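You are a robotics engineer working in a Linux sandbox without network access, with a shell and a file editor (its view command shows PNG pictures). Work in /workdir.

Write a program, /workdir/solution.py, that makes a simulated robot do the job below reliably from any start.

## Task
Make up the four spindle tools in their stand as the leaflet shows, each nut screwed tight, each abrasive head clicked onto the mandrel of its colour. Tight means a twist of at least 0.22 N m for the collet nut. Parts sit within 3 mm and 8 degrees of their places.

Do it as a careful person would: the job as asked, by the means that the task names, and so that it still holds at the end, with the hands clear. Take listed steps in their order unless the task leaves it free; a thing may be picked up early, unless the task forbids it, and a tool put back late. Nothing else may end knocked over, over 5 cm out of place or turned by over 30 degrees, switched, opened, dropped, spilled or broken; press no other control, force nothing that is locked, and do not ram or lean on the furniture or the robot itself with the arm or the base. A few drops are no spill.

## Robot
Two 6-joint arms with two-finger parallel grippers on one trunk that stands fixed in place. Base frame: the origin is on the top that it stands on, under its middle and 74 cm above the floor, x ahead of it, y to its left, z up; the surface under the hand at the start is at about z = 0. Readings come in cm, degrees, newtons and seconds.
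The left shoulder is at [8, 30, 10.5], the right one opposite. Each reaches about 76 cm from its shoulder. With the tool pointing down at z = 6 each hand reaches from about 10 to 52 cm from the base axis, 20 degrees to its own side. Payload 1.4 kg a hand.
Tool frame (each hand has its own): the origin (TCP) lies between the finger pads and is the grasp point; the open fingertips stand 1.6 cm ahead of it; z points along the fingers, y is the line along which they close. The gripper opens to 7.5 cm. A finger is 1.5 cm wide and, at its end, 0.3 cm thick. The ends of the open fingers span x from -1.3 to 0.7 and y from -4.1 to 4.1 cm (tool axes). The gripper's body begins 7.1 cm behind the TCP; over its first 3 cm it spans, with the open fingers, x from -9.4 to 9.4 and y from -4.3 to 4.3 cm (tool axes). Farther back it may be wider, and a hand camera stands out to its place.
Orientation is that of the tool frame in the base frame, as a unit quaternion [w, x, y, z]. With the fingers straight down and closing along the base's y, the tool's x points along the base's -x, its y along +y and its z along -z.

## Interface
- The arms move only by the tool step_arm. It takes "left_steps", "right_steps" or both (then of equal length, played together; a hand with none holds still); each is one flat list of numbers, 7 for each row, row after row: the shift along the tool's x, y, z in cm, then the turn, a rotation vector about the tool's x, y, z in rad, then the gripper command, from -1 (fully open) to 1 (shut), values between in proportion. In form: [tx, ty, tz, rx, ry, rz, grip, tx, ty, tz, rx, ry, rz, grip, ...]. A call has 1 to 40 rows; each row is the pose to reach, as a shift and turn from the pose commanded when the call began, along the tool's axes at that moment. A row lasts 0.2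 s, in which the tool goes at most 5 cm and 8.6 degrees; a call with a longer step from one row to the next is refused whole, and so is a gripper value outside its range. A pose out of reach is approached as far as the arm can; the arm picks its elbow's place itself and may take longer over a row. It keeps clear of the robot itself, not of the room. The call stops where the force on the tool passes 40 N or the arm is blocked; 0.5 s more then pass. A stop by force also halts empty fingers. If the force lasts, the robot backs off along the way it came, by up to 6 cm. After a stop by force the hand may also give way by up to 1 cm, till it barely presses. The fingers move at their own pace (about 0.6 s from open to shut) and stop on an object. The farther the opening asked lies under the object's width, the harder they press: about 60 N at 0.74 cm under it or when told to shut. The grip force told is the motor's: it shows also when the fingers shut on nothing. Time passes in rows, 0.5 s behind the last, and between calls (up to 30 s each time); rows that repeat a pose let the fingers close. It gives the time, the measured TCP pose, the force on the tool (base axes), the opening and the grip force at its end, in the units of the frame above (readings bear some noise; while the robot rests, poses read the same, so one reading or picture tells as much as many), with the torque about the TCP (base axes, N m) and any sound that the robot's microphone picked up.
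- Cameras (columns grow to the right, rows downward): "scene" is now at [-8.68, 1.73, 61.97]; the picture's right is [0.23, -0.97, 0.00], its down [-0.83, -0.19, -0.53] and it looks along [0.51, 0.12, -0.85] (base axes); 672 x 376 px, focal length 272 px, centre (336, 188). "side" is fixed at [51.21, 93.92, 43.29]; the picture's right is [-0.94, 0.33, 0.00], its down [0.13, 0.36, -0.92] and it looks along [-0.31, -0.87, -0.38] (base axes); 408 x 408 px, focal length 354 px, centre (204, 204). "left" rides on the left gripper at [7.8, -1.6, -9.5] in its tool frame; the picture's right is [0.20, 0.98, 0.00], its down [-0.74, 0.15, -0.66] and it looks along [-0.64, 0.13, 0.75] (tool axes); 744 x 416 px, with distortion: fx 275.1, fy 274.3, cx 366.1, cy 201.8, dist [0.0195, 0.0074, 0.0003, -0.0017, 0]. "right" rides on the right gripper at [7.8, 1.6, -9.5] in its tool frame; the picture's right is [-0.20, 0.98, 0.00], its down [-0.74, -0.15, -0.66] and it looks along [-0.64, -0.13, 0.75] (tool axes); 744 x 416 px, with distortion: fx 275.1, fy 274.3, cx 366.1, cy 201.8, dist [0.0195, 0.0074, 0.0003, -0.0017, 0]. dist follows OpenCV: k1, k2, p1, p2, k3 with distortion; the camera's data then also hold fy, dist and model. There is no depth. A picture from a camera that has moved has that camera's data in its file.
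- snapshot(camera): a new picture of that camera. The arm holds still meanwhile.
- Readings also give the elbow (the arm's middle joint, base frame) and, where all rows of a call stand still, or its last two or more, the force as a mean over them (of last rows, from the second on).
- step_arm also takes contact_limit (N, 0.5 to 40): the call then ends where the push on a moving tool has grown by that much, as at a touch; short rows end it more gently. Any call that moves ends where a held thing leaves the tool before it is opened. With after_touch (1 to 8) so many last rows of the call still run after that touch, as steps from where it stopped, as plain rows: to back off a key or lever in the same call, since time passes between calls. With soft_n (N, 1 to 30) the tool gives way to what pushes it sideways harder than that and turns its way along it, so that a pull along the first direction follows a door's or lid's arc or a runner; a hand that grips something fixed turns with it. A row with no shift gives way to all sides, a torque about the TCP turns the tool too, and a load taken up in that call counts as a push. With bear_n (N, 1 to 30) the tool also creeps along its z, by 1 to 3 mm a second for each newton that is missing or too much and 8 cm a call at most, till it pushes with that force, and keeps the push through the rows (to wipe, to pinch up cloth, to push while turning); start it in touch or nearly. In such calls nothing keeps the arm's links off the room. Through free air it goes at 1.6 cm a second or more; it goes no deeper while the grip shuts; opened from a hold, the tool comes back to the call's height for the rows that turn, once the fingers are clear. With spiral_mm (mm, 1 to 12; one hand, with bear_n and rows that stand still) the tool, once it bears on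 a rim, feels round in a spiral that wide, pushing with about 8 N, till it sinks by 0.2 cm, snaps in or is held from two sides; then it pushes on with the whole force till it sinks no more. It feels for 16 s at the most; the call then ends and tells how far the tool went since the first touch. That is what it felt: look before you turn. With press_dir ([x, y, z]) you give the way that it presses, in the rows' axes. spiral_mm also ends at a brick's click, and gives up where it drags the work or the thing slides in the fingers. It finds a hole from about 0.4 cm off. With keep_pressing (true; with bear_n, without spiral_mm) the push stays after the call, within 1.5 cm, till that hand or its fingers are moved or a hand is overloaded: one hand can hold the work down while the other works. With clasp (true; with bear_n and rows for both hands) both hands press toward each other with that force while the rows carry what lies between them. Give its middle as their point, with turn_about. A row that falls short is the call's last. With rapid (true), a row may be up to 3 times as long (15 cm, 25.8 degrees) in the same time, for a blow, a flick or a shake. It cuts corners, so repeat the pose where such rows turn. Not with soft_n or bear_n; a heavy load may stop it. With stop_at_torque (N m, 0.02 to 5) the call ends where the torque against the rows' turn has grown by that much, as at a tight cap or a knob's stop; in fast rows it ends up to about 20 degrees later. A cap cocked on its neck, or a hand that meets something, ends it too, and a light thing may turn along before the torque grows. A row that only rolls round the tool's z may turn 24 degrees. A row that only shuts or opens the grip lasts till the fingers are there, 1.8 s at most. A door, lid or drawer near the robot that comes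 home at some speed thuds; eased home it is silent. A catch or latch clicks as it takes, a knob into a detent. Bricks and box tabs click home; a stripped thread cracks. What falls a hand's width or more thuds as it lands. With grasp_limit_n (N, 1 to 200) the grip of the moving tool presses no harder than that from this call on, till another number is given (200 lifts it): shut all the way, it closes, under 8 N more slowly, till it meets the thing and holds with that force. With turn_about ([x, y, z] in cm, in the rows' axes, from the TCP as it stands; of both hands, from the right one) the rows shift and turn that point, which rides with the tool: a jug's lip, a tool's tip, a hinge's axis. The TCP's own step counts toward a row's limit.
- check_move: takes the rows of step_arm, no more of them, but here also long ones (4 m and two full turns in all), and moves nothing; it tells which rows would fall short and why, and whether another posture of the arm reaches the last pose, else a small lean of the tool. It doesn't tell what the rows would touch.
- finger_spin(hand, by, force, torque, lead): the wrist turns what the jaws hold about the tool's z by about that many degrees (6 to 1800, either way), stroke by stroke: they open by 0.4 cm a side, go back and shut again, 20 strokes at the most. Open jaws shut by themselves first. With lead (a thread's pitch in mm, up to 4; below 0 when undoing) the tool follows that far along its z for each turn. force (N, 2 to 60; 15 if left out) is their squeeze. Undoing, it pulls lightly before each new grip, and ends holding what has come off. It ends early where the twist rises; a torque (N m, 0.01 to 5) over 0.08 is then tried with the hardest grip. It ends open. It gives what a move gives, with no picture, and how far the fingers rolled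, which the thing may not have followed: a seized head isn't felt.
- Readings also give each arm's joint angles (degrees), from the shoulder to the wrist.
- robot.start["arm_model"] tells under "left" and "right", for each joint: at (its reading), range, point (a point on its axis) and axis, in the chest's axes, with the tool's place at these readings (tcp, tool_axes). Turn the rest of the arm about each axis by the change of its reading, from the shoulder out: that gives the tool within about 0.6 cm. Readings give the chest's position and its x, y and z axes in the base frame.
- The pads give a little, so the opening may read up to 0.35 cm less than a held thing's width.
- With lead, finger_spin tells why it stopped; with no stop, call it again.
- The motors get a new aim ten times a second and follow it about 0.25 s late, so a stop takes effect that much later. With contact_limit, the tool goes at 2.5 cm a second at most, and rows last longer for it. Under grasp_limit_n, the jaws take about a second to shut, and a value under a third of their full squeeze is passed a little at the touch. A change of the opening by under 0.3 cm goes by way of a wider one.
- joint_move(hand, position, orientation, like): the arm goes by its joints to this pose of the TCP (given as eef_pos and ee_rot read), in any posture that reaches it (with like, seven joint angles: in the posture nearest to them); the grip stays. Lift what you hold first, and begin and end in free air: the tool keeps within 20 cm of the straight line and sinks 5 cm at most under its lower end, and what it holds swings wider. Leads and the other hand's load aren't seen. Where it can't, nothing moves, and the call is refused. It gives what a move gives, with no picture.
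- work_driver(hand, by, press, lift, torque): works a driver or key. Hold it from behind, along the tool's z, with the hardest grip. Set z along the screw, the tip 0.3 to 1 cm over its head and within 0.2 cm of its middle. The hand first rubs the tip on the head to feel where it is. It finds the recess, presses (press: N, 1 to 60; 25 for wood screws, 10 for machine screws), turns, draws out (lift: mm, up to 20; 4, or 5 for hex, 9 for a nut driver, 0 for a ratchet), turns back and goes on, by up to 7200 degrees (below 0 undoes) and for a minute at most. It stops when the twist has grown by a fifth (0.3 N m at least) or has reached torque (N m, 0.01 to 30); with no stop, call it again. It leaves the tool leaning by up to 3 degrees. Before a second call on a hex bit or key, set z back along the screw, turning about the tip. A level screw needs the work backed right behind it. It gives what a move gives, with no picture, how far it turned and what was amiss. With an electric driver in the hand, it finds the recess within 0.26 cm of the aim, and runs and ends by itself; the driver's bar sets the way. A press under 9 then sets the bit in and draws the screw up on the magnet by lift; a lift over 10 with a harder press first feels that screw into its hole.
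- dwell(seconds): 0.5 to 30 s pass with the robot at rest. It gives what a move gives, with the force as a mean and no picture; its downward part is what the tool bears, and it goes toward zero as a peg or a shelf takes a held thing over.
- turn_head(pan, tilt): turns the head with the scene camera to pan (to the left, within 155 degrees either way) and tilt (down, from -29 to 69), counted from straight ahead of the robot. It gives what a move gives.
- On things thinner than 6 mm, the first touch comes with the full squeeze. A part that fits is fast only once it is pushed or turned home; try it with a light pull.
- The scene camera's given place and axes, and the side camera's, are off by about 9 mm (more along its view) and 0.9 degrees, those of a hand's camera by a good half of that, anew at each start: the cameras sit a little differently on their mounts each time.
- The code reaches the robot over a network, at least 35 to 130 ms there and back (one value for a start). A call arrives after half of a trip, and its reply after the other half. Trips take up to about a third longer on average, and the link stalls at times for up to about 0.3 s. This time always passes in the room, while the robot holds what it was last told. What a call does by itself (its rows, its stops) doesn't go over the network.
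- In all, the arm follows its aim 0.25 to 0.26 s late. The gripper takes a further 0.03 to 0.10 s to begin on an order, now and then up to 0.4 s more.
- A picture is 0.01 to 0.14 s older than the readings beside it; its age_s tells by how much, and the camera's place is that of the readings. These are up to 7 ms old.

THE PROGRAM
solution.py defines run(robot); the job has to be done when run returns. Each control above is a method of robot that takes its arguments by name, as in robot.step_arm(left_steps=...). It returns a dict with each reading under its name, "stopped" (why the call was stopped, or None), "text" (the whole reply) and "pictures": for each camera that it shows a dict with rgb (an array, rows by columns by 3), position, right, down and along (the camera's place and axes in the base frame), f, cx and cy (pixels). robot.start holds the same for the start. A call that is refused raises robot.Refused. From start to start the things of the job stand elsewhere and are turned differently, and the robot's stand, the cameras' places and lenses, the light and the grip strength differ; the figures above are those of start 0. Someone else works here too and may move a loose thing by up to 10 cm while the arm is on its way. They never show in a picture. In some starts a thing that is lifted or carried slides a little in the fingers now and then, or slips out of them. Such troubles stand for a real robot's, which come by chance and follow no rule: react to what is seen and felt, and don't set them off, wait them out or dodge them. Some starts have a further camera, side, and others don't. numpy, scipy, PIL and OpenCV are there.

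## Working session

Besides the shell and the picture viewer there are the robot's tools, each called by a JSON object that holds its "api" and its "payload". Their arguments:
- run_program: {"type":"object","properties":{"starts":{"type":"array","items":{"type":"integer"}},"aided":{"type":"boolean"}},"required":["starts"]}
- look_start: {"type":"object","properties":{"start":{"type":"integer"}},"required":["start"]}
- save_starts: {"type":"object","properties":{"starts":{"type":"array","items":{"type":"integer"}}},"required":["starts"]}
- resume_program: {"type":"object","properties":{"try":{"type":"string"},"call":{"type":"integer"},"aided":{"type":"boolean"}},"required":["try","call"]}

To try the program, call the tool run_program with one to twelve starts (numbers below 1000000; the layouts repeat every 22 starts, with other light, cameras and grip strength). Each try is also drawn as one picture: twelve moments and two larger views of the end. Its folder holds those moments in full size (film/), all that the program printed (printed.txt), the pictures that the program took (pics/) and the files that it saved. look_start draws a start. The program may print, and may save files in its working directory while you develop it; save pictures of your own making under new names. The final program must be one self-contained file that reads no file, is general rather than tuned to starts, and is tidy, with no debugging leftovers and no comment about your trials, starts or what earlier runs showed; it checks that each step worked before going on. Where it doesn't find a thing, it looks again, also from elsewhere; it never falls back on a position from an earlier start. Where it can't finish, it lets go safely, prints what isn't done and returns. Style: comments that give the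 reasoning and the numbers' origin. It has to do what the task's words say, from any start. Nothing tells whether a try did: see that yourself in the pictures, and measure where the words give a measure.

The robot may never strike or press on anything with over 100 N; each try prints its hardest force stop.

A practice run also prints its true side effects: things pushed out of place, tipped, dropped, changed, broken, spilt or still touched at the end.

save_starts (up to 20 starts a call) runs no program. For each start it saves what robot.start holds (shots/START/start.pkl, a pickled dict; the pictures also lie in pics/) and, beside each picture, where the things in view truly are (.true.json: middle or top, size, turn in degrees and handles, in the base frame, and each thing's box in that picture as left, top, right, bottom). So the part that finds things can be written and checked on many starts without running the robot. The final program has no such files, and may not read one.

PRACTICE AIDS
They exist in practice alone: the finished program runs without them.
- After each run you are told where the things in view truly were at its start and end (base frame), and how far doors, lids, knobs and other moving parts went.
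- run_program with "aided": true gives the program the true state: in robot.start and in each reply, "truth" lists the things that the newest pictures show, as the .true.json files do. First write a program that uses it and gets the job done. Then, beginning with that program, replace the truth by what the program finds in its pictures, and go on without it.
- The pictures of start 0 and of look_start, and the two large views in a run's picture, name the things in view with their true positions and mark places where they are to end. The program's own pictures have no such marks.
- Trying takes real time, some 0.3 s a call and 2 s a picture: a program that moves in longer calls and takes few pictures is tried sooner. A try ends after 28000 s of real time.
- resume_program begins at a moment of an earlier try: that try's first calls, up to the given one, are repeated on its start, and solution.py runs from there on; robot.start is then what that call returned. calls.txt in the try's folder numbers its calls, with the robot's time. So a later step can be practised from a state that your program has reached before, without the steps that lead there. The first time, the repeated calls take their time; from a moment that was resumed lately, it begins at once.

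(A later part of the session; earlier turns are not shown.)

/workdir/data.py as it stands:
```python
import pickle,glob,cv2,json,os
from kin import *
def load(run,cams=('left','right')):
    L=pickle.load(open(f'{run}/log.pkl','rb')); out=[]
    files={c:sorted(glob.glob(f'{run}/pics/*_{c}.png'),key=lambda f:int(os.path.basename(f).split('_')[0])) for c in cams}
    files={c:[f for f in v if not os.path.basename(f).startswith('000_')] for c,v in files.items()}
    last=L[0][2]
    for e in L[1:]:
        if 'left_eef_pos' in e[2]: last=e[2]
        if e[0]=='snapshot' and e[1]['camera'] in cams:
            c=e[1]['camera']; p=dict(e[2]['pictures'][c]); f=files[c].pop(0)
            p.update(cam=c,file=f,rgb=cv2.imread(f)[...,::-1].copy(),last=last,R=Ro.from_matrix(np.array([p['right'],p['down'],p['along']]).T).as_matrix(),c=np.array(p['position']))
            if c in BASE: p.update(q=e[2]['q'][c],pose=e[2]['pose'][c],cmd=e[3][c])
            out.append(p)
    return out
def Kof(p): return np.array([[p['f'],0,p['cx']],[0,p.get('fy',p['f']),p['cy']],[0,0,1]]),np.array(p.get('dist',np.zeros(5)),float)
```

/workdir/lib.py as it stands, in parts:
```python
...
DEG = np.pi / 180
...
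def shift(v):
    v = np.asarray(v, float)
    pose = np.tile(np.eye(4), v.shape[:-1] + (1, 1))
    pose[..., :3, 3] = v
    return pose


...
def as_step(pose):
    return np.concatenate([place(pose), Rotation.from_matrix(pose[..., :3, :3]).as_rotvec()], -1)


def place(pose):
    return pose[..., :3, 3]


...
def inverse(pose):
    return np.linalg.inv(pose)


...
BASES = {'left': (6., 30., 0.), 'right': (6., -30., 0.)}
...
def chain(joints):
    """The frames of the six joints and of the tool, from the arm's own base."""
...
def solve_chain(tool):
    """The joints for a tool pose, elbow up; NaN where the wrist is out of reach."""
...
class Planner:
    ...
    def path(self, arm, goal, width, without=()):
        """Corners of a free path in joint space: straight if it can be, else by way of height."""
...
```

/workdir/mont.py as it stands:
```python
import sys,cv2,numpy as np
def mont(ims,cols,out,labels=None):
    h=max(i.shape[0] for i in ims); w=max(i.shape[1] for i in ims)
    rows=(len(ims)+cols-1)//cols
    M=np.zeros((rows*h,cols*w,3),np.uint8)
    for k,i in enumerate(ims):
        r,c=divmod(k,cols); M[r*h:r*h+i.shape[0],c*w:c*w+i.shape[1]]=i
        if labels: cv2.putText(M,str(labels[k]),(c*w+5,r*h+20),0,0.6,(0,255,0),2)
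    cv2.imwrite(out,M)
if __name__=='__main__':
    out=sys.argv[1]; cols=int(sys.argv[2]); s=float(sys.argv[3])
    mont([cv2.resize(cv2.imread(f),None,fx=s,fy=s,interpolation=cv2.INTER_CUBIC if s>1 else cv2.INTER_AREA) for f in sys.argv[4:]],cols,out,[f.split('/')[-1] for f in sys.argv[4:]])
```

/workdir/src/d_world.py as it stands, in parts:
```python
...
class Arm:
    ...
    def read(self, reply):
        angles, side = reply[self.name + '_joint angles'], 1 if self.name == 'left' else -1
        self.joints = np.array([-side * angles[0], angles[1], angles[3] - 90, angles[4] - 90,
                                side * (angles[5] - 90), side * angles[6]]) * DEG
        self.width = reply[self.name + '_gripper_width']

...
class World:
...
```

```bash
cd /workdir && cat src/e_search.py src/f_planning.py src/g_motion.py
```

```text
# ---------------------------------------------------------------------------------------------
# Finding things: a pose is scored by how much better the pictures' colours are explained with
# the body there than without it.
# ---------------------------------------------------------------------------------------------

def even_directions(count):
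    z = (np.arange(count) + .5) / count * 2 - 1
    angle = np.arange(count) * np.pi * (3 - np.sqrt(5))
    return np.c_[np.sqrt(1 - z * z) * np.cos(angle), np.sqrt(1 - z * z) * np.sin(angle), z]


SIGHTS = even_directions(160)


def probes_of(shape):
    """For each line of sight: points spread over what shows, their materials, and the area."""
    if shape.probes is None:
        centre, radius = shape.ball
        random, count, found = np.random.default_rng(0), 64 if radius < 6 else 200, []
        for sight in SIGHTS:
            across = np.linalg.svd(sight[None])[2][1:]
            flat = (shape.points - centre) @ across.T
            aims = centre + random.uniform(flat.min(0), flat.max(0), (12 * count, 2)) @ across
            rays = Rays(centre + 200 * sight, unit(aims - centre - 200 * sight), table=False)
            rays.add(shape, np.eye(4))
            hits = np.flatnonzero(rays.index == 0)
            chosen = np.resize(hits, count)
            found.append((rays.points()[chosen], rays.material[chosen],
                          np.ptp(flat, axis=0).prod() * len(hits) / len(aims)))
        shape.probes = [np.array(part) for part in zip(*found)]
    return shape.probes


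def resting(shape, x, y, floor, tilt, heading, spin):
    """Poses with the shape's middle over (x, y) and its lowest point at the floor's height."""
    poses = turn(Z, heading) @ turn(Y, tilt) @ turn(Z, spin - heading)
    lowest = (poses[..., Z, :3] @ shape.points[::2].T).min(-1)
    middle = poses[..., :3, :3] @ shape.ball[0]
    poses[..., :3, 3] = np.stack([x - middle[..., X], y - middle[..., Y], floor - lowest], -1)
    return poses


class Search:
    STRIDE = 3                              # pixels between the rays that draw the known scene

    def __init__(self, world, views):
        self.world, self.drawn = world, {}
        for view in views:
            scene = world.frozen().stage(view)
            rays = self.drawn[view] = view.cast(view.lattice(self.STRIDE), scene)
            rays.material[(rays.index < 0) & (rays.points()[:, X] > 77)] = MATERIAL.wall

    def add(self, body):
        for rays in self.drawn.values():
            rays.add(body.shape, body.pose)

    def sample(self, view, points):
        """At points: whether the view shows them, their colour cells, the odds of those as is."""
        rays, pixels = self.drawn[view], view.project(points)
        columns, rows = (view.size - 1 - self.STRIDE // 2) // self.STRIDE + 1
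        cell = np.clip((pixels + .5) / self.STRIDE, 0, (columns - 1, rows - 1)).astype(np.int32)
        ray = cell[..., 1] * columns + cell[..., 0]
        material, cells = rays.material[ray], view.cells_at(pixels)
        shown = view.shows(pixels) & (material != MATERIAL.robot)
        shown &= norm(points - rays.eye) < rays.depth[ray] + .5
        return shown, cells, ODDS[material, cells]

    def gain(self, shape, poses, probes=None):
        """For each pose the gain in log odds times area, and the area that showed."""
        points, materials, areas = probes_of(shape)
        gain, area = np.zeros(len(poses)), np.zeros(len(poses))
        middles = carry(poses, shape.ball[0][None])[:, 0]
        for view, rays in self.drawn.items():
            distance = norm(rays.eye - middles)
            near = view.shows(view.project(middles), -view.focal[0] * shape.ball[1] / distance[:, None])
            near = np.flatnonzero(near)
            for batch in np.array_split(near, len(near) // 3000 + 1):
                sight = np.einsum('nij,ni->nj', poses[batch, :3, :3], rays.eye - middles[batch])
                sight = (sight @ SIGHTS.T).argmax(1)
                shown, cells, as_is = self.sample(view, carry(poses[batch], points[sight, :probes]))
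                better = np.clip(ODDS[materials[sight, :probes], cells] - as_is, -4, 4)
                weight = areas[sight] * np.minimum(1, 40 / distance[batch])     # far views blur
                gain[batch] += weight * (better * shown).mean(1)
                area[batch] += weight * shown.mean(1)
        return gain, area

    def oddness(self, x, y, z):
        """The share of the views in which a point has a colour that the known scene lacks."""
        points, odd, seen = np.stack(np.broadcast_arrays(x, y, z), -1), 0, 0
        for view in self.drawn:
            shown, _, as_is = self.sample(view, points)
            odd, seen = odd + shown * (as_is < 2), seen + shown
        return odd / np.maximum(seen, 1), seen

    def polish(self, shape, start, scatter):
        """Climbs from the arguments of resting() to the best pose nearby."""
        best, scatter = np.array(start, float), np.array(scatter, float)
        for _ in range(6):
            tries = best + self.world.random.normal(size=(120, 6)) * scatter
            tries[:, 2] = np.maximum(tries[:, 2], 0)
            elite = tries[np.argsort(-self.gain(shape, resting(shape, *tries.T))[0])[:12]]
            best, scatter = elite.mean(0), .7 * elite.std(0) + .35 * scatter
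        pose = resting(shape, *best)
        gain, area = self.gain(shape, pose[None])
        return SimpleNamespace(pose=pose, gain=gain[0], merit=gain[0] / (area[0] + 1e-9))

    def best(self, shape, starts, scatter, count):
        """The best few distinct poses, each polished, from many rows of arguments of resting()."""
        if not len(starts):
            return []
        gain, found = self.gain(shape, resting(shape, *starts.T), 24 if shape.ball[1] < 6 else 60)[0], []
        for _ in range(count):
            start = starts[gain.argmax()]
            if gain.max() <= 0:
                break
            found.append(self.polish(shape, start, scatter))
            gain[norm(starts[:, :2] - start[:2]) < 3] = 0
        return sorted(found, key=lambda f: -f.gain)

    def fixture(self, kind):
        """A fixture stands flat on the table, turned no more than 40 degrees from the robot."""
        shape = SHAPES[kind]
        x, y = grid(np.arange(10, 75, 1.5), np.arange(-70, 70, 1.5))
        odd = self.oddness(x, y, shape.height * .6)[0] > .4
        k, spin = grid(np.flatnonzero(odd), np.arange(-40, 41, 8) * DEG)
        found = self.best(shape, np.c_[x[k], y[k], np.zeros((len(k), 3)), spin], (1, 1, 0, 0, 0, .07), 4)
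        # A place that shows in many views gains most; one that fits has the best merit.
        return max(found, key=lambda f: f.merit**3 * f.gain, default=None)

    def check(self, kind, pose):
        """Fits a candidate's edges in its nearest views. Gives the body and the share that held."""
        world = self.world.frozen()
        pose, sigmas = at_rest(kind, pose, self.world.bodies)
        body = world.add(Body(kind, pose), sigmas)
        probes = carry(pose, body.shape.points[::5])
        views = [view for view in self.drawn if self.sample(view, probes)[0].mean() > .6]
        views = sorted(views, key=lambda view: norm(place(view.pose) - place(pose)))[:3]
        for view in views[:0:-1]:
            world.fit(view, [body])
        counts, shares = np.transpose([world.fit(view, [body]).get(body, (0, 0)) for view in views] + [(1, 0)])
        return body, counts @ shares / counts.sum()

    def parts(self, kind, count, x, y, tumbled=False):
        """Candidates for a loose part over these points, best first. Only a part that has
        tumbled may stand on its head."""
        shape = SHAPES[kind]
        # The bob's felt has the table's colour, so the hub is what stands out.
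        level = .7 if kind == 'felt bob' else shape.height * .6
        odd = np.flatnonzero(self.oddness(x, y, level)[0] > .2)
        k, tilt = grid(odd, (0, np.pi)[:1 + tumbled])
        starts = np.c_[x[k], y[k], 0 * k + .2, tilt, np.zeros((len(k), 2))]
        found = self.best(shape, starts, (.5, .5, .4, .12, 1.5, 1.5), count + 2)
        odd = np.flatnonzero(self.oddness(x, y, .8 * shape.radius)[0] > .4)
        k, heading = grid(odd, np.arange(0, 360, 30) * DEG)
        starts = np.c_[x[k], y[k], 0 * k, 0 * k + 82 * DEG, heading, heading]
        found += self.best(shape, starts, (.5, .5, .1, .2, .2, 1.), count // 2 + 2)
        found = [f for f in found if f.merit > .4 and (tumbled or tilt_of(f.pose) < 120 * DEG)]
        for f in found:
            f.body, f.share = self.check(kind, f.pose)
        return sorted(found, key=lambda f: -f.merit * f.share**3 * f.gain**.3)


def at_rest(kind, pose, others):
    """A rough pose of a loose part put straight if it stands, and the spreads of its errors."""
    shape = SHAPES[kind]
    if tilt_of(pose) > 9 * DEG:
        return pose, spread(.25, .2, 4, 8)
    middle = carry(pose, shape.ball[0][None])[0]
    under = Rays(np.r_[middle[:2], 20] + (.3, .3, 0), -UP[None],
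                 [(b, b.pose) for b in others if b.kind in LANDMARKS]).points()[0, Z]
    pose = shift((*middle[:2], under if under < 1 else place(pose)[Z]))  @ turn(Z, heading_of(pose))
    return pose, spread(.25, .01 if under < .1 else .1, .2, 15)


# ---------------------------------------------------------------------------------------------
# Planning. The arm is a set of balls; a ball's distance from a convex solid is taken as its
# largest distance from any face's plane, which is never too optimistic.
# ---------------------------------------------------------------------------------------------

FULL_OPENING = 7.5
PAD = np.array([-.15, 0, .4])               # the middle of the pads' flat part, in the tool frame
FAR = 3.                                    # gaps wider than this are all the same
HIGH = np.array([-15, 5, -45, 0]) * DEG     # shoulder to wrist: the hand drawn in, 30 cm up


def hand_balls(arm, width):
    """Rows of x, y, z and radius in the tool frame; away from the tips they are padded."""
    balls = []
    for z, back, count, inner, thick in ((1.5, -.6, 3, 0, .32), (.8, -1.3, 4, 0, .42),
                                         (0, -2, 4, 0, .56), (-1, -2.9, 4, 0, .85),
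                                         (-2, -3.8, 4, .1, 1.25), (-3.3, -5, 4, .2, 1.8),
                                         (-5, -6.8, 4, .4, 2.5)):
        balls += [(x, side * (width + inner + thick) / 2, z, (thick - inner) / 2) for side in (-1, 1)
                  for x in np.linspace(back + thick / 3, .56 - thick / 3, count)]
    balls += [(x, y, -8.3, 2.1) for x in (-7.6, -4.3, -1) for y in (-2.6, 0, 2.6)]
    lens = place(CAMERA_MOUNTS[arm.name])
    balls += [(*(lens + (.5, 0, -.6)), 2.2), (4.5, lens[Y] * .7, -11.5, 1.5), (1.5, lens[Y] / 2, -12.5, 1.5)]
    return np.array(balls + [(-4.4, 0, -12.5, 3.8), (-4.4, 0, -17, 4.5)])


LIMB_BALLS = {1: np.array([(0, 0, z, 4.2) for z in (3, 9, 15, 21, 26.4)]),
              2: np.array([(x, 0, 6 * min(x / 6, 1), 4.5) for x in (6, 12, 18, 24.5)]),
              3: np.array([(0, 0, -4, 6.)])}


def load_balls(shape, in_hand):
    """Points on a held part's rims."""
    points = shape.points[::2]
    return np.c_[carry(in_hand, points), np.zeros(len(points))]


def gaps(centres, radii, obstacles, floor=0.):
    """The smallest gap, for each row of balls, to the floor and the obstacles."""
    flat, radius = centres.reshape(-1, 3), np.resize(radii, centres.size // 3)
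    x, y, z = np.ascontiguousarray(flat.T)
    gap = np.minimum(z - radius - floor, FAR)
    for shape, pose in obstacles:
        corners = carry(pose, shape.points)
        low, high = corners.min(0) - FAR, corners.max(0) + FAR
        near = np.flatnonzero((y + radius > low[Y]) & (y - radius < high[Y]))
        near = near[(z[near] - radius[near] < high[Z]) & (x[near] + radius[near] > low[X]) &
                    (x[near] - radius[near] < high[X])]
        if len(near):
            local = (flat[near] - place(pose)) @ pose[:3, :3]
            apart = np.min([(local @ s.planes[:, :3].T + s.planes[:, 3]).max(1) for s in shape.solids], 0)
            gap[near] = np.minimum(gap[near], apart - radius[near])
    return gap.reshape(centres.shape[:-1]).min(-1)


class Planner:
    def __init__(self, world):
        self.world, self.clutter = world, []
        # Until the parts are found, all is taken to be as tall as a chuck on a strip.
        self.floor = 11.

    def obstacles(self, arm, without=()):
        bodies = [b for b in self.world.bodies + self.clutter if b not in without and b.holder is not arm]
        found = [(b.shape, self.world.pose_of(b)) for b in bodies] + [(FOOTINGS, np.eye(4))]
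        other = next(a for a in self.world.arms.values() if a is not arm)
        frames = other.frames(other.joints)
        found += [(shape, frames[k]) for k, shape in LIMBS.items()] + [(STALK, frames[6])]
        return found + [(shape, frames[6] @ shift((0, side * other.width / 2, 0)))
                        for side, shape in FINGERS.items()]

    def clearance(self, arm, joints, width, load=None, without=()):
        """The gap round the arm at each row of joints; load is a held part's balls."""
        frames, hand = arm.frames(joints), hand_balls(arm, width)
        hand = hand if load is None else np.vstack([hand, load])
        balls = {6: hand, 2: LIMB_BALLS[2], 3: LIMB_BALLS[3]}
        centres = np.concatenate([carry(frames[:, k], b[:, :3]) for k, b in balls.items()], 1)
        radii = np.concatenate([b[:, 3] for b in balls.values()])
        gap = gaps(centres, radii, self.obstacles(arm, without), self.floor)
        own = np.concatenate([carry(frames[:, 1], LIMB_BALLS[1][:, :3]),
                              carry(frames[:, 0], np.array([(0, 0, 3.), (1, 0, 8)]))], 1)
        apart = norm(centres[:, :len(hand), None] - own[:, None]) - hand[:, 3, None] - 4.8
        return np.minimum(gap, apart.min((1, 2)))

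    def path(self, arm, goal, width, without=()):
        """Corners of a free path in joint space: straight if it can be, else by way of height."""
        load = load_balls(arm.load.shape, arm.load.pose) if arm.load else None
        start = arm.joints
        ends = self.clearance(arm, np.array([start, goal]), width, load, without)

        def free(corners):
            legs = [np.linspace(a, b, int(abs(b - a).max() / (2 * DEG)) + 2)
                    for a, b in zip(corners, corners[1:])]
            joints = np.vstack(legs)
            tips = place(arm.tool(joints))
            # Near its ends a path cannot be asked for more room than the ends have.
            need = np.minimum(np.min([.8 * gap - .05 + .2 * norm(tips - tip)
                                      for gap, tip in zip(ends, tips[[0, -1]])], 0), 2.5)
            return (self.clearance(arm, joints, width, load, without) > need).all()

        def raised(joints, part):
            return np.r_[joints[0], joints[1:5] + part * (HIGH - joints[1:5]), joints[5]]

        def above(joints):
            """A hand's height straight up, leaning outward as far as the wrist then needs."""
            tool = arm.tool(joints)
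            leans = np.array([nudged(tool, (0, 0, 7, *(a * DEG * np.array([np.sin(joints[0]), -np.cos(joints[0]), 0]))))
                              for a in range(0, 41, 5)])
            found = arm.joints_for(leans)
            return list(found[joint_room(found) > 3 * DEG][:1])

        ways = [[]] + [[raised((start + goal) / 2, part)] for part in (.3, .6)]
        outs, ins = ([[], above(end)] + [[raised(end, part)] for part in (.3, .6, 1)] +
                     [above(end) + [raised(end, 1)]] for end in (start, goal))
        ways += [out + into[::-1] for out in outs for into in ins]
        ways.sort(key=lambda way: abs(np.diff([start, *way, goal], axis=0)).max(1).sum() + .2 * len(way))
        for _ in range(40):
            wander = self.world.random.normal(size=(2, 6)) * (.2, .15, .15, .3, .3, .5)
            way = np.array([raised(start, .5), raised(goal, .5)]) + wander
            ways.append(list(np.clip(way, JOINT_LOW + .1, JOINT_HIGH - .1)))
        return next((way + [goal] for way in ways if free([start, *way, goal])), None)

    def viewpoint(self, arm, points, weights, near):
        """Corners of a path to where the hand's camera sees the most weight of these points.
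        Seeing one from closer than near is worth no more. Also gives what each was worth."""
        low, high = np.array([-120, -40, -50, -70, -50, -112]), np.array([120, 70, 50, -5, 50, 112])
        joints = self.world.random.uniform(low, high, (12000, 6)) * DEG
        cameras = arm.tool(joints) @ arm.mount()
        keep = (cameras[:, Z, Z] < -.45) & (place(cameras)[:, Z] > self.floor + 9)
        joints, cameras = joints[keep], cameras[keep]
        local = carry(inverse(cameras), points)
        across, down = (local[..., k] / np.maximum(local[..., Z], .1) for k in (X, Y))
        # The picture spans 1.3 by 0.72 each way; the fingers fill a wedge from its middle down.
        shown = (abs(across) < 1.2) & (abs(down) < .66) & (down < np.maximum(-.2, abs(across) - .7))
        sight = place(cameras)[:, None] - points
        worth = shown * np.minimum(1, near / norm(sight)) * np.clip(unit(sight)[..., Z] * 2 - .4, 0, 1)
        score = worth @ weights * (1 - .06 * abs(joints - arm.joints).max(1))
        best = np.argsort(-score)[:400]
        best = best[self.clearance(arm, joints[best], FULL_OPENING) >= FAR - .5]
        for k in best[:5]:
            way = self.path(arm, joints[k], max(arm.width, 2))
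            if way and score[k] > 0:
                return way, worth[k]
        return None, 0 * weights


# ---------------------------------------------------------------------------------------------
# Driving the robot. Every move is given from the measured pose, so that whatever the soft
# joints left over from the move before is made up for.
# ---------------------------------------------------------------------------------------------

class Trouble(Exception):
    """A step did not work as it should."""


class Driver:
    def __init__(self, robot):
        self.robot, self.world = robot, World()
        self.planner, self.arms = Planner(self.world), list(self.world.arms.values())
        self.opening = {arm: FULL_OPENING for arm in self.arms}
        self.views = []
        self.read(robot.start)

    def read(self, reply):
        self.reply = reply
        for arm in self.arms:
            arm.read(reply)
        return reply

    def rows(self, arm, joints, **options):
        """Plays rows of joint readings, 0.2 s each, and returns why they stopped, if they did."""
        tools = chain(np.asarray(joints))[:, 6]
        origin, grip = chain(arm.joints)[6], 1 - 2 * self.opening[arm] / FULL_OPENING
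        for first in range(0, len(tools), 40):
            steps = as_step(inverse(origin) @ tools[first:first + 40])
            options[arm.name + '_steps'] = np.c_[steps, np.full(len(steps), grip)].ravel().tolist()
            if self.read(self.robot.step_arm(**options))['stopped']:
                break
            origin = tools[first:first + 40][-1]
        return self.reply['stopped']

    def follow(self, arm, corners):
        """Runs along a planned path, easing into each corner, since the arm lags by 0.25 s."""
        rows, start = [], arm.joints
        for end in corners:
            for count in itertools.count(2):
                t = np.linspace(0, 1, count + 1)[:, None]
                joints = start + (end - start) * (t - .13 * np.sin(2 * np.pi * t))
                tools = chain(joints)[:, 6]
                steps = as_step(inverse(tools[:-1]) @ tools[1:])
                if norm(steps[:, :3]).max() < 4.5 and norm(steps[:, 3:]).max() < 8.3 * DEG:
                    break
            rows, start = rows + list(joints[1:]), end
        if self.rows(arm, rows):
            raise Trouble(f'the {arm.name} arm was stopped on its way: {self.reply["stopped"]}')

    def travel(self, arm, joints, without=()):
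        way = self.planner.path(arm, joints, max(arm.width, self.opening[arm]), without)
        if not way:
            raise Trouble(f'no free path for the {arm.name} arm')
        self.follow(arm, way)

    def slide(self, arm, tool, step=1.2, rest=0, **options):
        """Moves the tool straight to a true pose, by so many cm a row."""
        start = arm.tool()
        change = np.r_[place(tool) - place(start), as_step(tool @ inverse(start))[3:]]
        count = int(max(norm(change[:3]) / step, norm(change[3:]) / (6 * DEG))) + 1
        joints = arm.joints_for(np.array([nudged(start, change * min(k / count, 1))
                                          for k in range(1, count + rest + 1)]))
        if joint_room(joints).min() < 0:
            raise Trouble(f'the {arm.name} arm cannot reach')
        return self.rows(arm, joints, **options)

    def grip(self, arm, opening, **options):
        self.opening[arm] = min(opening, FULL_OPENING)
        self.rows(arm, [arm.joints] * 2, **options)
        return arm.width

    def park(self, arm):
        """Draws the arm in and swings it outward, where it is out of the way and out of view."""
        joints = np.r_[np.sign(BASES[arm.name][Y]) * 60 * DEG, HIGH, 0]
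        if abs(arm.joints - joints).max() > 3 * DEG:
            self.travel(arm, joints)

    def picture(self, camera):
        view = self.world.view(camera, self.robot.snapshot(camera=camera)['pictures'][camera])
        self.views.append(view)
        return view

    def look(self, camera, **options):
        return self.world.fit(self.picture(camera), **options)

    def head_picture(self, point):
        pan = np.arctan2(point[Y], point[X] + 16) / DEG         # the head turns 16 cm behind the origin
        self.read(self.robot.turn_head(pan=float(pan), tilt=56.))
        return self.picture('scene')
```

```bash
cd /workdir && cat src/h_survey.py src/z_run.py dev.py dbg.py exp/s1.py; ls exp runs tmp | head -120
```

```text
# ---------------------------------------------------------------------------------------------
# Getting to know the bench.
# ---------------------------------------------------------------------------------------------

SHANKS = {'white': 'router bit', 'red': 'red mandrel', 'azure': 'blue mandrel', 'yellow': 'yellow mandrel'}
HEADS = {'red': 'flap wheel', 'azure': 'felt bob', 'yellow': 'disc pad'}
# Large things first: what they explain in the pictures is then not taken for something small.
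LOOSE = ('chuck',) * 4 + ('flap wheel', 'disc pad') + ('nut',) * 4 + ('collet',) * 4 + ('felt bob',)


class Surveyor(Driver):
    def bench(self, spacing):
        """Points on the table within the arms' reach. It is 130 cm long, the stand in its middle."""
        x, y = grid(np.arange(-5, 63, spacing), place(self.stand.pose)[Y] + np.arange(-63, 63, spacing))
        reach = np.min([np.hypot(x - bx, y - by) for bx, by, _ in BASES.values()], 0)
        return np.c_[x, y, 0 * x][(5 < reach) & (reach < 64)]

    def add_fixture(self, search, kind, sigmas):
        found = search.fixture(kind)
        if not found or found.merit < 1.5:
            return None
        body = self.world.add(Body(kind, found.pose), sigmas)
        search.add(body)
        return body

    def rise(self):
        """Lifts both hands straight up, before anything is known of what stands round them."""
        for arm in self.arms:
            self.slide(arm, nudged(arm.tool(), (-2, 0, 20 - place(arm.tool())[Z], 0, -25 * DEG, 0)), 2.5)
            self.park(arm)

    def calibrate(self):
        """Finds the stand with the head's camera; each hand's camera then learns its arm on it."""
        search = Search(self.world, [self.head_picture((30, y)) for y in (-18, 18)])
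        self.stand = self.add_fixture(search, 'stand', spread(2, 0, 0, 3))
        if not self.stand:
            raise Trouble('the stand was not found')
        self.add_fixture(search, 'block', spread(2, 0, 0, 3))
        for view in self.views:
            self.world.fit(view)
        # The leaflet stands 23 cm behind the stand; until it is found it may be anywhere along there.
        self.planner.clutter = [Body('leaflet', self.stand.pose @ shift((21, y, 0))) for y in (-40, 0, 40)]
        marks = np.vstack([carry(b.pose, b.shape.points[:8]) for b in self.world.bodies])
        cells = self.bench(4.)
        need = np.full(len(cells), 2.2)
        for arm in self.arms:
            learnt, mine = 0, np.sign(cells[:, Y]) == np.sign(BASES[arm.name][Y])
            for _ in range(12):
                if learnt < 2:
                    way, _ = self.planner.viewpoint(arm, marks, np.ones(len(marks)), 35)
                else:
                    weights = np.r_[np.clip(need, 0, None) * (.3 + mine), np.full(len(marks), 1.)]
                    way, worth = self.planner.viewpoint(arm, np.vstack([cells, marks]), weights, 28)
                    if worth @ weights < 35 and learnt > 5:
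                        break
                    need -= worth[:len(cells)]
                if way:
                    self.follow(arm, way)
                    learnt += bool(self.look(arm.name, fingers=learnt < 2))
                if learnt == 2 and not any(v.postures[arm][0] is arm.joints for v in self.views[:-1]):
                    # The arm is over the middle now, so the head sees where it was parked.
                    self.world.fit(self.head_picture((20, 1.5 * BASES[arm.name][Y])))
            if learnt < 3:
                raise Trouble(f'the {arm.name} camera could not be matched to the stand')
            self.park(arm)
        if 'side' in self.robot.start['pictures']:
            self.look('side')

    def refit(self):
        """Old pictures again, with all that has been learnt since."""
        for view in self.views:
            self.world.fit(view)
        return Search(self.world, [view for view in self.views if view.fitted])

    def survey(self):
        self.rise()
        self.calibrate()
        search = self.refit()
        for kind in ('block', 'leaflet', 'rack', 'long strip', 'short strip'):
            if not self.all(kind):
                self.add_fixture(search, kind, spread(.5, 0, 0, 2))
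        if self.all('leaflet'):
            self.planner.clutter = []
        search = self.refit()
        for rack in self.all('rack'):
            slots = rack.pose @ shift([(0, y, RACK_FLOOR) for y in RACK_SLOTS])
            gains = np.array([search.gain(SHAPES[kind], slots)[0] for kind in SHANKS.values()])
            order = max(itertools.permutations(range(4)), key=lambda order: gains[range(4), order].sum())
            for kind, k in zip(SHANKS.values(), order):
                search.add(self.world.add(Body(kind, slots[k]), spread(.08, .05, 1, 0)))
        x, y, _ = self.bench(.8).T
        for kind in dict.fromkeys(LOOSE):
            self.take_stock(search, kind, LOOSE.count(kind), x, y)
        self.planner.floor = 0.

    def all(self, kind):
        return [body for body in self.world.bodies if body.kind == kind]

    def take_stock(self, search, kind, count, x, y, tumbled=False):
        """Adds up to so many parts of a kind to the world, and returns them."""
        added = []
        for found in search.parts(kind, count, x, y, tumbled):
            middle = carry(found.body.pose, found.body.shape.ball[0][None])[0]
            apart = all(norm(middle - carry(b.pose, b.shape.ball[0][None])[0]) > 2.2 for b in added)
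            if apart and len(added) < count and found.share > .35:
                pose, sigmas = at_rest(kind, found.body.pose, self.world.bodies)
                added.append(self.world.add(Body(kind, pose), sigmas))
                search.add(added[-1])
        return added


def run(robot):
    Job(robot).work()
# ---- development harness (not part of the final program)
import pickle,time,traceback,os,sys
np.set_printoptions(precision=2,suppress=True,linewidth=170)
def pstr(T): return f"({T[0,3]:.2f},{T[1,3]:.2f},{T[2,3]:.2f}) t{tilt_of(T)/DEG:.1f} y{heading_of(T)/DEG:.1f}"
_LOG=open('log.txt','w')
def log(*a): print(*a,file=_LOG,flush=True)
def extra(r): return [l for l in r['text'].split('\n') if not l.startswith(('left_','right_','chest','head pan','t:')) and 'joints allow' not in l]
class Spy:
    Refused=None
    def __init__(s,robot): s.r=robot; s.start=robot.start; s.Refused=robot.Refused; s.n=0; s.t=0; s.calls=[]
    def __getattr__(s,name):
        def f(**k):
            r=getattr(s.r,name)(**k); s.n+=1; s.t=r.get('t',s.t)
            s.calls.append((name,{a:b for a,b in k.items()},{a:b for a,b in r.items() if a!='pictures'}))
            if name not in('snapshot','turn_head') and (r['stopped'] or extra(r)): log(f'  [{s.n}] {name}',{a:b for a,b in k.items() if 'steps' not in a},r['stopped'],extra(r))
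            return r
        return f
def draw(w,v,s=1.,gamma=.75):
    scene=w.frozen().stage(v); I=cv2.resize((255*(v.rgb[...,::-1]/255.)**gamma).astype(np.uint8),None,fx=s,fy=s,interpolation=cv2.INTER_CUBIC)
    o=v.outline(scene,[k for k,(b,_) in enumerate(scene) if b.kind!='robot'],5/s)
    if o is not None:
        for k in np.unique(o.index):
            for u in v.project(carry(scene[k][1],o.local[o.index==k])): cv2.circle(I,tuple(int(a) for a in ((u+.5)*s-.5)*16),10,(0,255,0),-1,cv2.LINE_AA,4)
    return I
_fit=World.fit; _pic=Driver.picture; _parts=Search.parts; JOB=None
def fit(s,view,bodies=None,fingers=False):
    real=s.cameras[view.camera] in s.slots; T0=view.pose.copy(); r=_fit(s,view,bodies,fingers)
    if real and not getattr(view,'logged',0):
        view.logged=1; d=as_step(inverse(T0)@view.pose)
        log(f"  [{getattr(view,'n',0)}] {view.camera} {'' if view.fitted else 'UNFIT'} {norm(d[:3]):.2f}/{norm(d[3:])/DEG:.2f}",' '.join(f"{b.kind[:3]}{'H' if b.holder else ''}{n}:{x:.2f}" for b,(n,x) in r.items() if n>25))
        cv2.imwrite(f"o{getattr(view,'n',0):04d}_{view.camera}.jpg",draw(s,view,1.5),[1,85])
    return r
def pic(s,camera): v=_pic(s,camera); v.n=s.robot.n; return v
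def parts(s,kind,*a,**k):
    t=time.process_time(); F=_parts(s,kind,*a,**k)
    log('  search',kind,f'{time.process_time()-t:.0f}s',' | '.join(f"({f.body.pose[0,3]:.0f},{f.body.pose[1,3]:.0f},{f.body.pose[2,3]:.1f}) t{tilt_of(f.body.pose)/DEG:.0f} g{f.gain:.0f} m{f.merit:.1f} s{f.share:.2f}" for f in F[:7])); return F
World.fit=fit; Driver.picture=pic; Search.parts=parts
class _P(pickle.Pickler):
    def persistent_id(s,o):
        if isinstance(o,Spy): return 'robot'
        if isinstance(o,Shape): return next((k for k,x in SHAPES.items() if x is o),None)
        if isinstance(o,type) and globals().get(o.__name__) is o: return 'class '+o.__name__
def checkpoint(job,name,views=False):
    V=job.views; job.views=V if views else []
    _P(open(f'{name}_{job.robot.n}.ck','wb')).dump(job); job.views=V; log(f'CHECKPOINT {name} call {job.robot.n} t={job.robot.t:.0f} cpu={time.process_time():.0f}')
def restore(f,robot):
    class U(pickle.Unpickler):
        def persistent_load(s,k): return robot if k=='robot' else globals()[k[6:]] if k.startswith('class ') else SHAPES[k]
    return U(open(f,'rb')).load()
def run(robot):
    spy=Spy(robot)
    try: main(spy)
    except Exception: print(traceback.format_exc()[-900:]); log(traceback.format_exc())
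    pickle.dump(spy.calls,open('calls.pkl','wb')); print(f'calls {spy.n} t={spy.t:.0f} cpu={time.process_time():.0f}')
import pickle,glob,json,os,time,sys
from lib import *
from mont import mont
import data
np.set_printoptions(precision=2,suppress=True,linewidth=170)
def mkview(w,p):
    for a in w.arms.values(): a.read(p['last'])
    v=w.view(p['cam'],p); v.file=os.path.basename(p['file']); return v
def draw(w,v,s=1.,scene=None,gamma=.75):
    scene=scene or w.stage(v); I=cv2.resize((255*(v.rgb[...,::-1]/255.)**gamma).astype(np.uint8),None,fx=s,fy=s,interpolation=cv2.INTER_CUBIC)
    o=v.outline(scene,[k for k,(b,_) in enumerate(scene) if b.kind!='robot'],4/s)
    if o is not None:
        for k in np.unique(o.index):
            for u in v.project(carry(scene[k][1],o.local[o.index==k])): cv2.circle(I,tuple(int(a) for a in ((u+.5)*s-.5)*16),9,(0,255,0),-1,cv2.LINE_AA,4)
    m=(v.cast(v.lattice(4),scene).material==MATERIAL.robot).reshape(-1,len(np.arange(2,v.size[0],4)))
    m=cv2.resize(m.astype(np.uint8),I.shape[1::-1],interpolation=cv2.INTER_NEAREST)>0; I[m,2]=np.minimum(I[m,2].astype(int)+50,255)
    return I
def pstr(T): return f"({T[0,3]:.2f},{T[1,3]:.2f},{T[2,3]:.2f}) t{tilt_of(T)/DEG:.1f} y{np.arctan2(T[1,0],T[0,0])/DEG:.1f}"
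NAME={'collet chuck':'chuck','spring collet':'collet','collet nut':'nut'}
def truth(s): return [(NAME.get(t['name'],t['name']),np.array(t['centre']),t) for t in json.load(open(f'shots/{s%22}/pics/000_scene.true.json'))['things']]
def main(robot):
    j=Surveyor(robot)
    try: j.survey()
    finally:
        for b in j.world.bodies: log(b.kind,pstr(b.pose))
        checkpoint(j,'survey',True); print(len(j.world.bodies),len(j.views),os.path.exists('/workdir/lib.py'),os.cpu_count(),os.getcwd())
exp:
e1.py
e2.py
e3.py
e4.py
s1.py

runs:
003_start6
004_start6
005_start6
006_start12
006_start14
006_start7
007_start6
008_start14
008_start6

tmp:
a.png
b.png
b12.png
b14.png
c.png
col.py
f.png
fing.pkl
k2.py
m0.png
m1.png
m2.png
m3.png
matches.pkl
meas.pkl
o14
o7
poses.pkl
t1.py
t2.py
t3.py
tri.py
w12.pkl
w14.pkl
w7.pkl
```

View /workdir/start0/pics/000_scene.png

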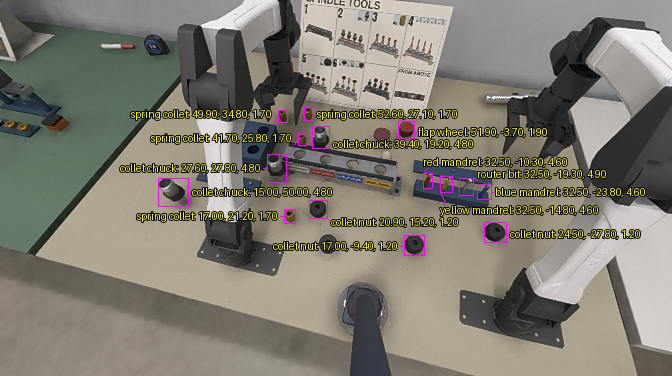

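```bash
cd /workdir && export OMP_NUM_THREADS=1 && cat > tmp/t4.py <<'E'
import sys; sys.path.insert(0,'/workdir')
from dbg import *
C=pickle.load(open('runs/008_start6/calls.pkl','rb'))
w=World(); res=[]
for name,k,r in C:
    if 'left_eef_pos' not in r: continue
    for a in w.arms.values():
        a.read(r); T=shift(BASES[a.name])@chain(a.joints)[6]
        q=r[a.name+'_ee_rot']; M=shift(r[a.name+'_eef_pos']); M[:3,:3]=Rotation.from_quat([*q[1:],q[0]]).as_matrix()
        res.append(np.r_[place(M)-place(T),as_step(M@inverse(T))[3:]/DEG,(solve_chain(inverse(shift(BASES[a.name]))@M)-a.joints)/DEG])
res=np.array(res); np.set_printoptions(precision=3); print(res.mean(0),res.std(0),abs(res).max(0),sep='\n')
print(r['text'] if 'left_eef_pos' in r else [c[2] for c in C if 'left_eef_pos' in c[2]][-1])
d=pickle.load(open('shots/6/start.pkl','rb')); print({k:v for k,v in d['pictures']['left'].items() if k!='rgb'})
E
python3 tmp/t4.py; cat runs/008_start6/log.txt | tail -45
```

```text
[-0.001  0.007  0.006 -0.002 -0.009  0.019  0.002 -0.02   0.003  0.012  0.023  0.005]
[0.017 0.021 0.026 0.055 0.051 0.072 0.049 0.056 0.074 0.063 0.086 0.066]
[0.053 0.049 0.071 0.131 0.146 0.208 0.124 0.12  0.177 0.155 0.289 0.16 ]
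{'stopped': None, 'text': "t: 187.4\nleft_eef_pos: [23.92, 60.57, 29.11]\nleft_ee_rot: [0.402, -0.44, 0.769, 0.231]\nleft_contact_force: [-0.1, 1.1, 0.3]\nleft_torque: [-0.03, 0.03, 0.01]\nleft_gripper_width: 7.5\nleft_gripper_force: 0.1\nleft_joint angles: [-59.6, -14.8, 0.0, 94.2, 45.4, 90.0, -0.1]\nleft_elbow: [3.61, 25.9, 36.0]\nright_eef_pos: [23.73, -60.53, 28.63]\nright_ee_rot: [0.4, 0.441, 0.771, -0.226]\nright_contact_force: [0.8, -3.4, 2.5]\nright_torque: [0.06, -0.02, 0.01]\nright_gripper_width: 7.5\nright_gripper_force: 0.1\nright_joint angles: [-60.3, -15.1, 0.0, 95.3, 45.1, 89.2, -0.3]\nright_elbow: [3.61, -25.81, 36.01]\nright joints allow a turn about the tool's z of: [120.0, -120.0]\nchest position: [0.03, 0.0, 10.48]\nchest axes: [[1.0, 0.0, 0.0], [0.0, 1.0, 0.0], [0.0, 0.0, 1.0]]\nhead pan, tilt: [-51.4, 56.0]", 't': 187.4, 'left_eef_pos': [23.92, 60.57, 29.11], 'left_ee_rot': [0.402, -0.44, 0.769, 0.231], 'left_contact_force': [-0.1, 1.1, 0.3], 'left_torque': [-0.03, 0.03, 0.01], 'left_gripper_width': 7.5, 'left_gripper_force': 0.1, 'left_joint angles': [-59.6, -14.8, 0.0, 94.2, 45.4, 90.0, -0.1], 'left_elbow': [3.61, 25.9, 36.0], 'right_eef_pos': [23.73, -60.53, 28.63], 'right_ee_rot': [0.4, 0.441, 0.771, -0.226], 'right_contact_force': [0.8, -3.4, 2.5], 'right_torque': [0.06, -0.02, 0.01], 'right_gripper_width': 7.5, 'right_gripper_force': 0.1, 'right_joint angles': [-60.3, -15.1, 0.0, 95.3, 45.1, 89.2, -0.3], 'right_elbow': [3.61, -25.81, 36.01], "right joints allow a turn about the tool's z of": [120.0, -120.0], 'chest position': [0.03, 0.0, 10.48], 'chest axes': [[1.0, 0.0, 0.0], [0.0, 1.0, 0.0], [0.0, 0.0, 1.0]], 'head pan, tilt': [-51.4, 56.0]}
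{'position': array([32.01, 28.04, 22.66]), 'right': array([-0.207,  0.978, -0.004]), 'down': array([0.736, 0.159, 0.658]), 'along': array([ 0.645,  0.134, -0.753]), 'f': 275.1, 'cx': 366.1, 'cy': 201.8, 'fy': 274.3, 'dist': array([ 0.019,  0.007,  0.   , -0.002,  0.   ]), 'model': 'radial', 'age_s': 0.047}
  [41] right  0.53/2.97 sta1280:0.89 blo211:0.90 finH123:0.75 finH133:0.99
  [43] right  0.20/0.82 sta1045:0.84 blo180:0.99 finH76:0.97 finH131:0.74
  [45] scene  0.10/0.08 sta294:0.92 blo78:0.99
  [48] right  0.03/0.11 
  [50] scene  0.02/0.01 sta626:0.90 blo76:0.97
  [53] right  0.11/0.31 sta135:0.86
  [55] right  0.03/0.43 sta290:0.84
  [57] right  0.01/0.06 
  [59] right  0.10/0.33 sta498:0.88
  [61] right  0.02/0.16 sta155:0.75
  [64] right  0.01/0.02 
  [66] right  0.03/0.07 sta545:0.96
  [68] right  0.01/0.05 
  [70] side  0.09/0.60 sta241:0.76 blo158:0.99
  search chuck 4s (25,18,0.0) t0 g791 m2.9 s0.87 | (12,12,0.0) t0 g478 m2.7 s0.87 | (49,23,-0.0) t0 g647 m2.9 s0.75 | (42,18,-0.0) t0 g704 m2.7 s0.75 | (25,18,0.0) t0 g748 m2.7 s0.73 | (47,22,0.5) t25 g587 m2.2 s0.32 | (38,17,0.6) t38 g390 m1.3 s0.29
  search flap wheel 2s (45,-7,-0.0) t0 g626 m3.4 s0.92 | (43,-7,3.6) t118 g480 m2.6 s0.42 | (47,-7,0.7) t48 g560 m3.1 s0.36
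  search disc pad 1s (46,-19,-0.0) t0 g573 m3.4 s0.83 | (45,-19,0.3) t13 g454 m3.0 s0.59 | (48,-19,0.7) t55 g517 m2.8 s0.36
  search nut 2s (24,-25,0.0) t0 g381 m2.9 s0.99 | (26,-44,-0.0) t0 g276 m3.1 s0.98 | (26,1,-0.0) t0 g397 m2.9 s0.95 | (18,-13,0.0) t0 g330 m2.7 s0.95 | (23,-25,2.2) t105 g234 m2.3 s0.45 | (25,-44,2.6) t119 g197 m2.5 s0.40 | (27,1,2.1) t89 g278 m2.3 s0.28
  search collet 2s (46,42,-0.0) t0 g205 m3.1 s0.90 | (27,8,0.0) t0 g237 m3.0 s0.88 | (49,34,-0.0) t0 g233 m3.1 s0.86 | (39,44,0.0) t0 g195 m2.8 s0.84 | (45,41,0.8) t68 g196 m2.7 s0.43 | (27,10,2.1) t109 g213 m2.4 s0.44 | (47,33,0.8) t62 g226 m2.8 s0.32
  search felt bob 1s 
stand (33.02,2.33,-0.00) t0.0 y-0.1
block (36.07,29.83,0.00) t0.0 y-0.1
leaflet (53.94,-7.19,0.00) t0.0 y-3.2
rack (32.45,-27.21,0.00) t0.0 y-0.2
long strip (40.47,-28.04,0.00) t0.0 y-0.2
short strip (24.05,31.37,0.00) t0.0 y-0.2
router bit (32.44,-29.46,0.40) t0.0 y-0.2
red mandrel (32.47,-20.46,0.40) t0.0 y-0.2
blue mandrel (32.43,-33.96,0.40) t0.0 y-0.2
yellow mandrel (32.46,-24.96,0.40) t0.0 y-0.2
chuck (24.79,17.76,0.00) t0.0 y168.5
chuck (12.22,12.05,0.00) t0.0 y-121.0
chuck (49.49,23.39,0.00) t0.0 y107.7
chuck (41.75,17.74,0.00) t0.0 y23.6
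flap wheel (45.25,-7.09,0.00) t0.0 y-73.7
disc pad (46.24,-18.74,0.00) t0.0 y-36.4
nut (23.51,-24.89,0.00) t0.0 y-140.5
nut (25.75,-44.26,0.00) t0.0 y-121.6
nut (26.26,0.84,0.00) t0.0 y-103.4
nut (17.56,-12.77,0.00) t0.0 y-140.0
collet (45.92,41.73,0.00) t0.0 y64.8
collet (26.74,8.49,0.00) t0.0 y3.5
collet (48.76,33.99,0.00) t0.0 y7.7
collet (39.36,43.77,0.00) t0.0 y-4.5
CHECKPOINT survey call 70 t=187 cpu=37
```

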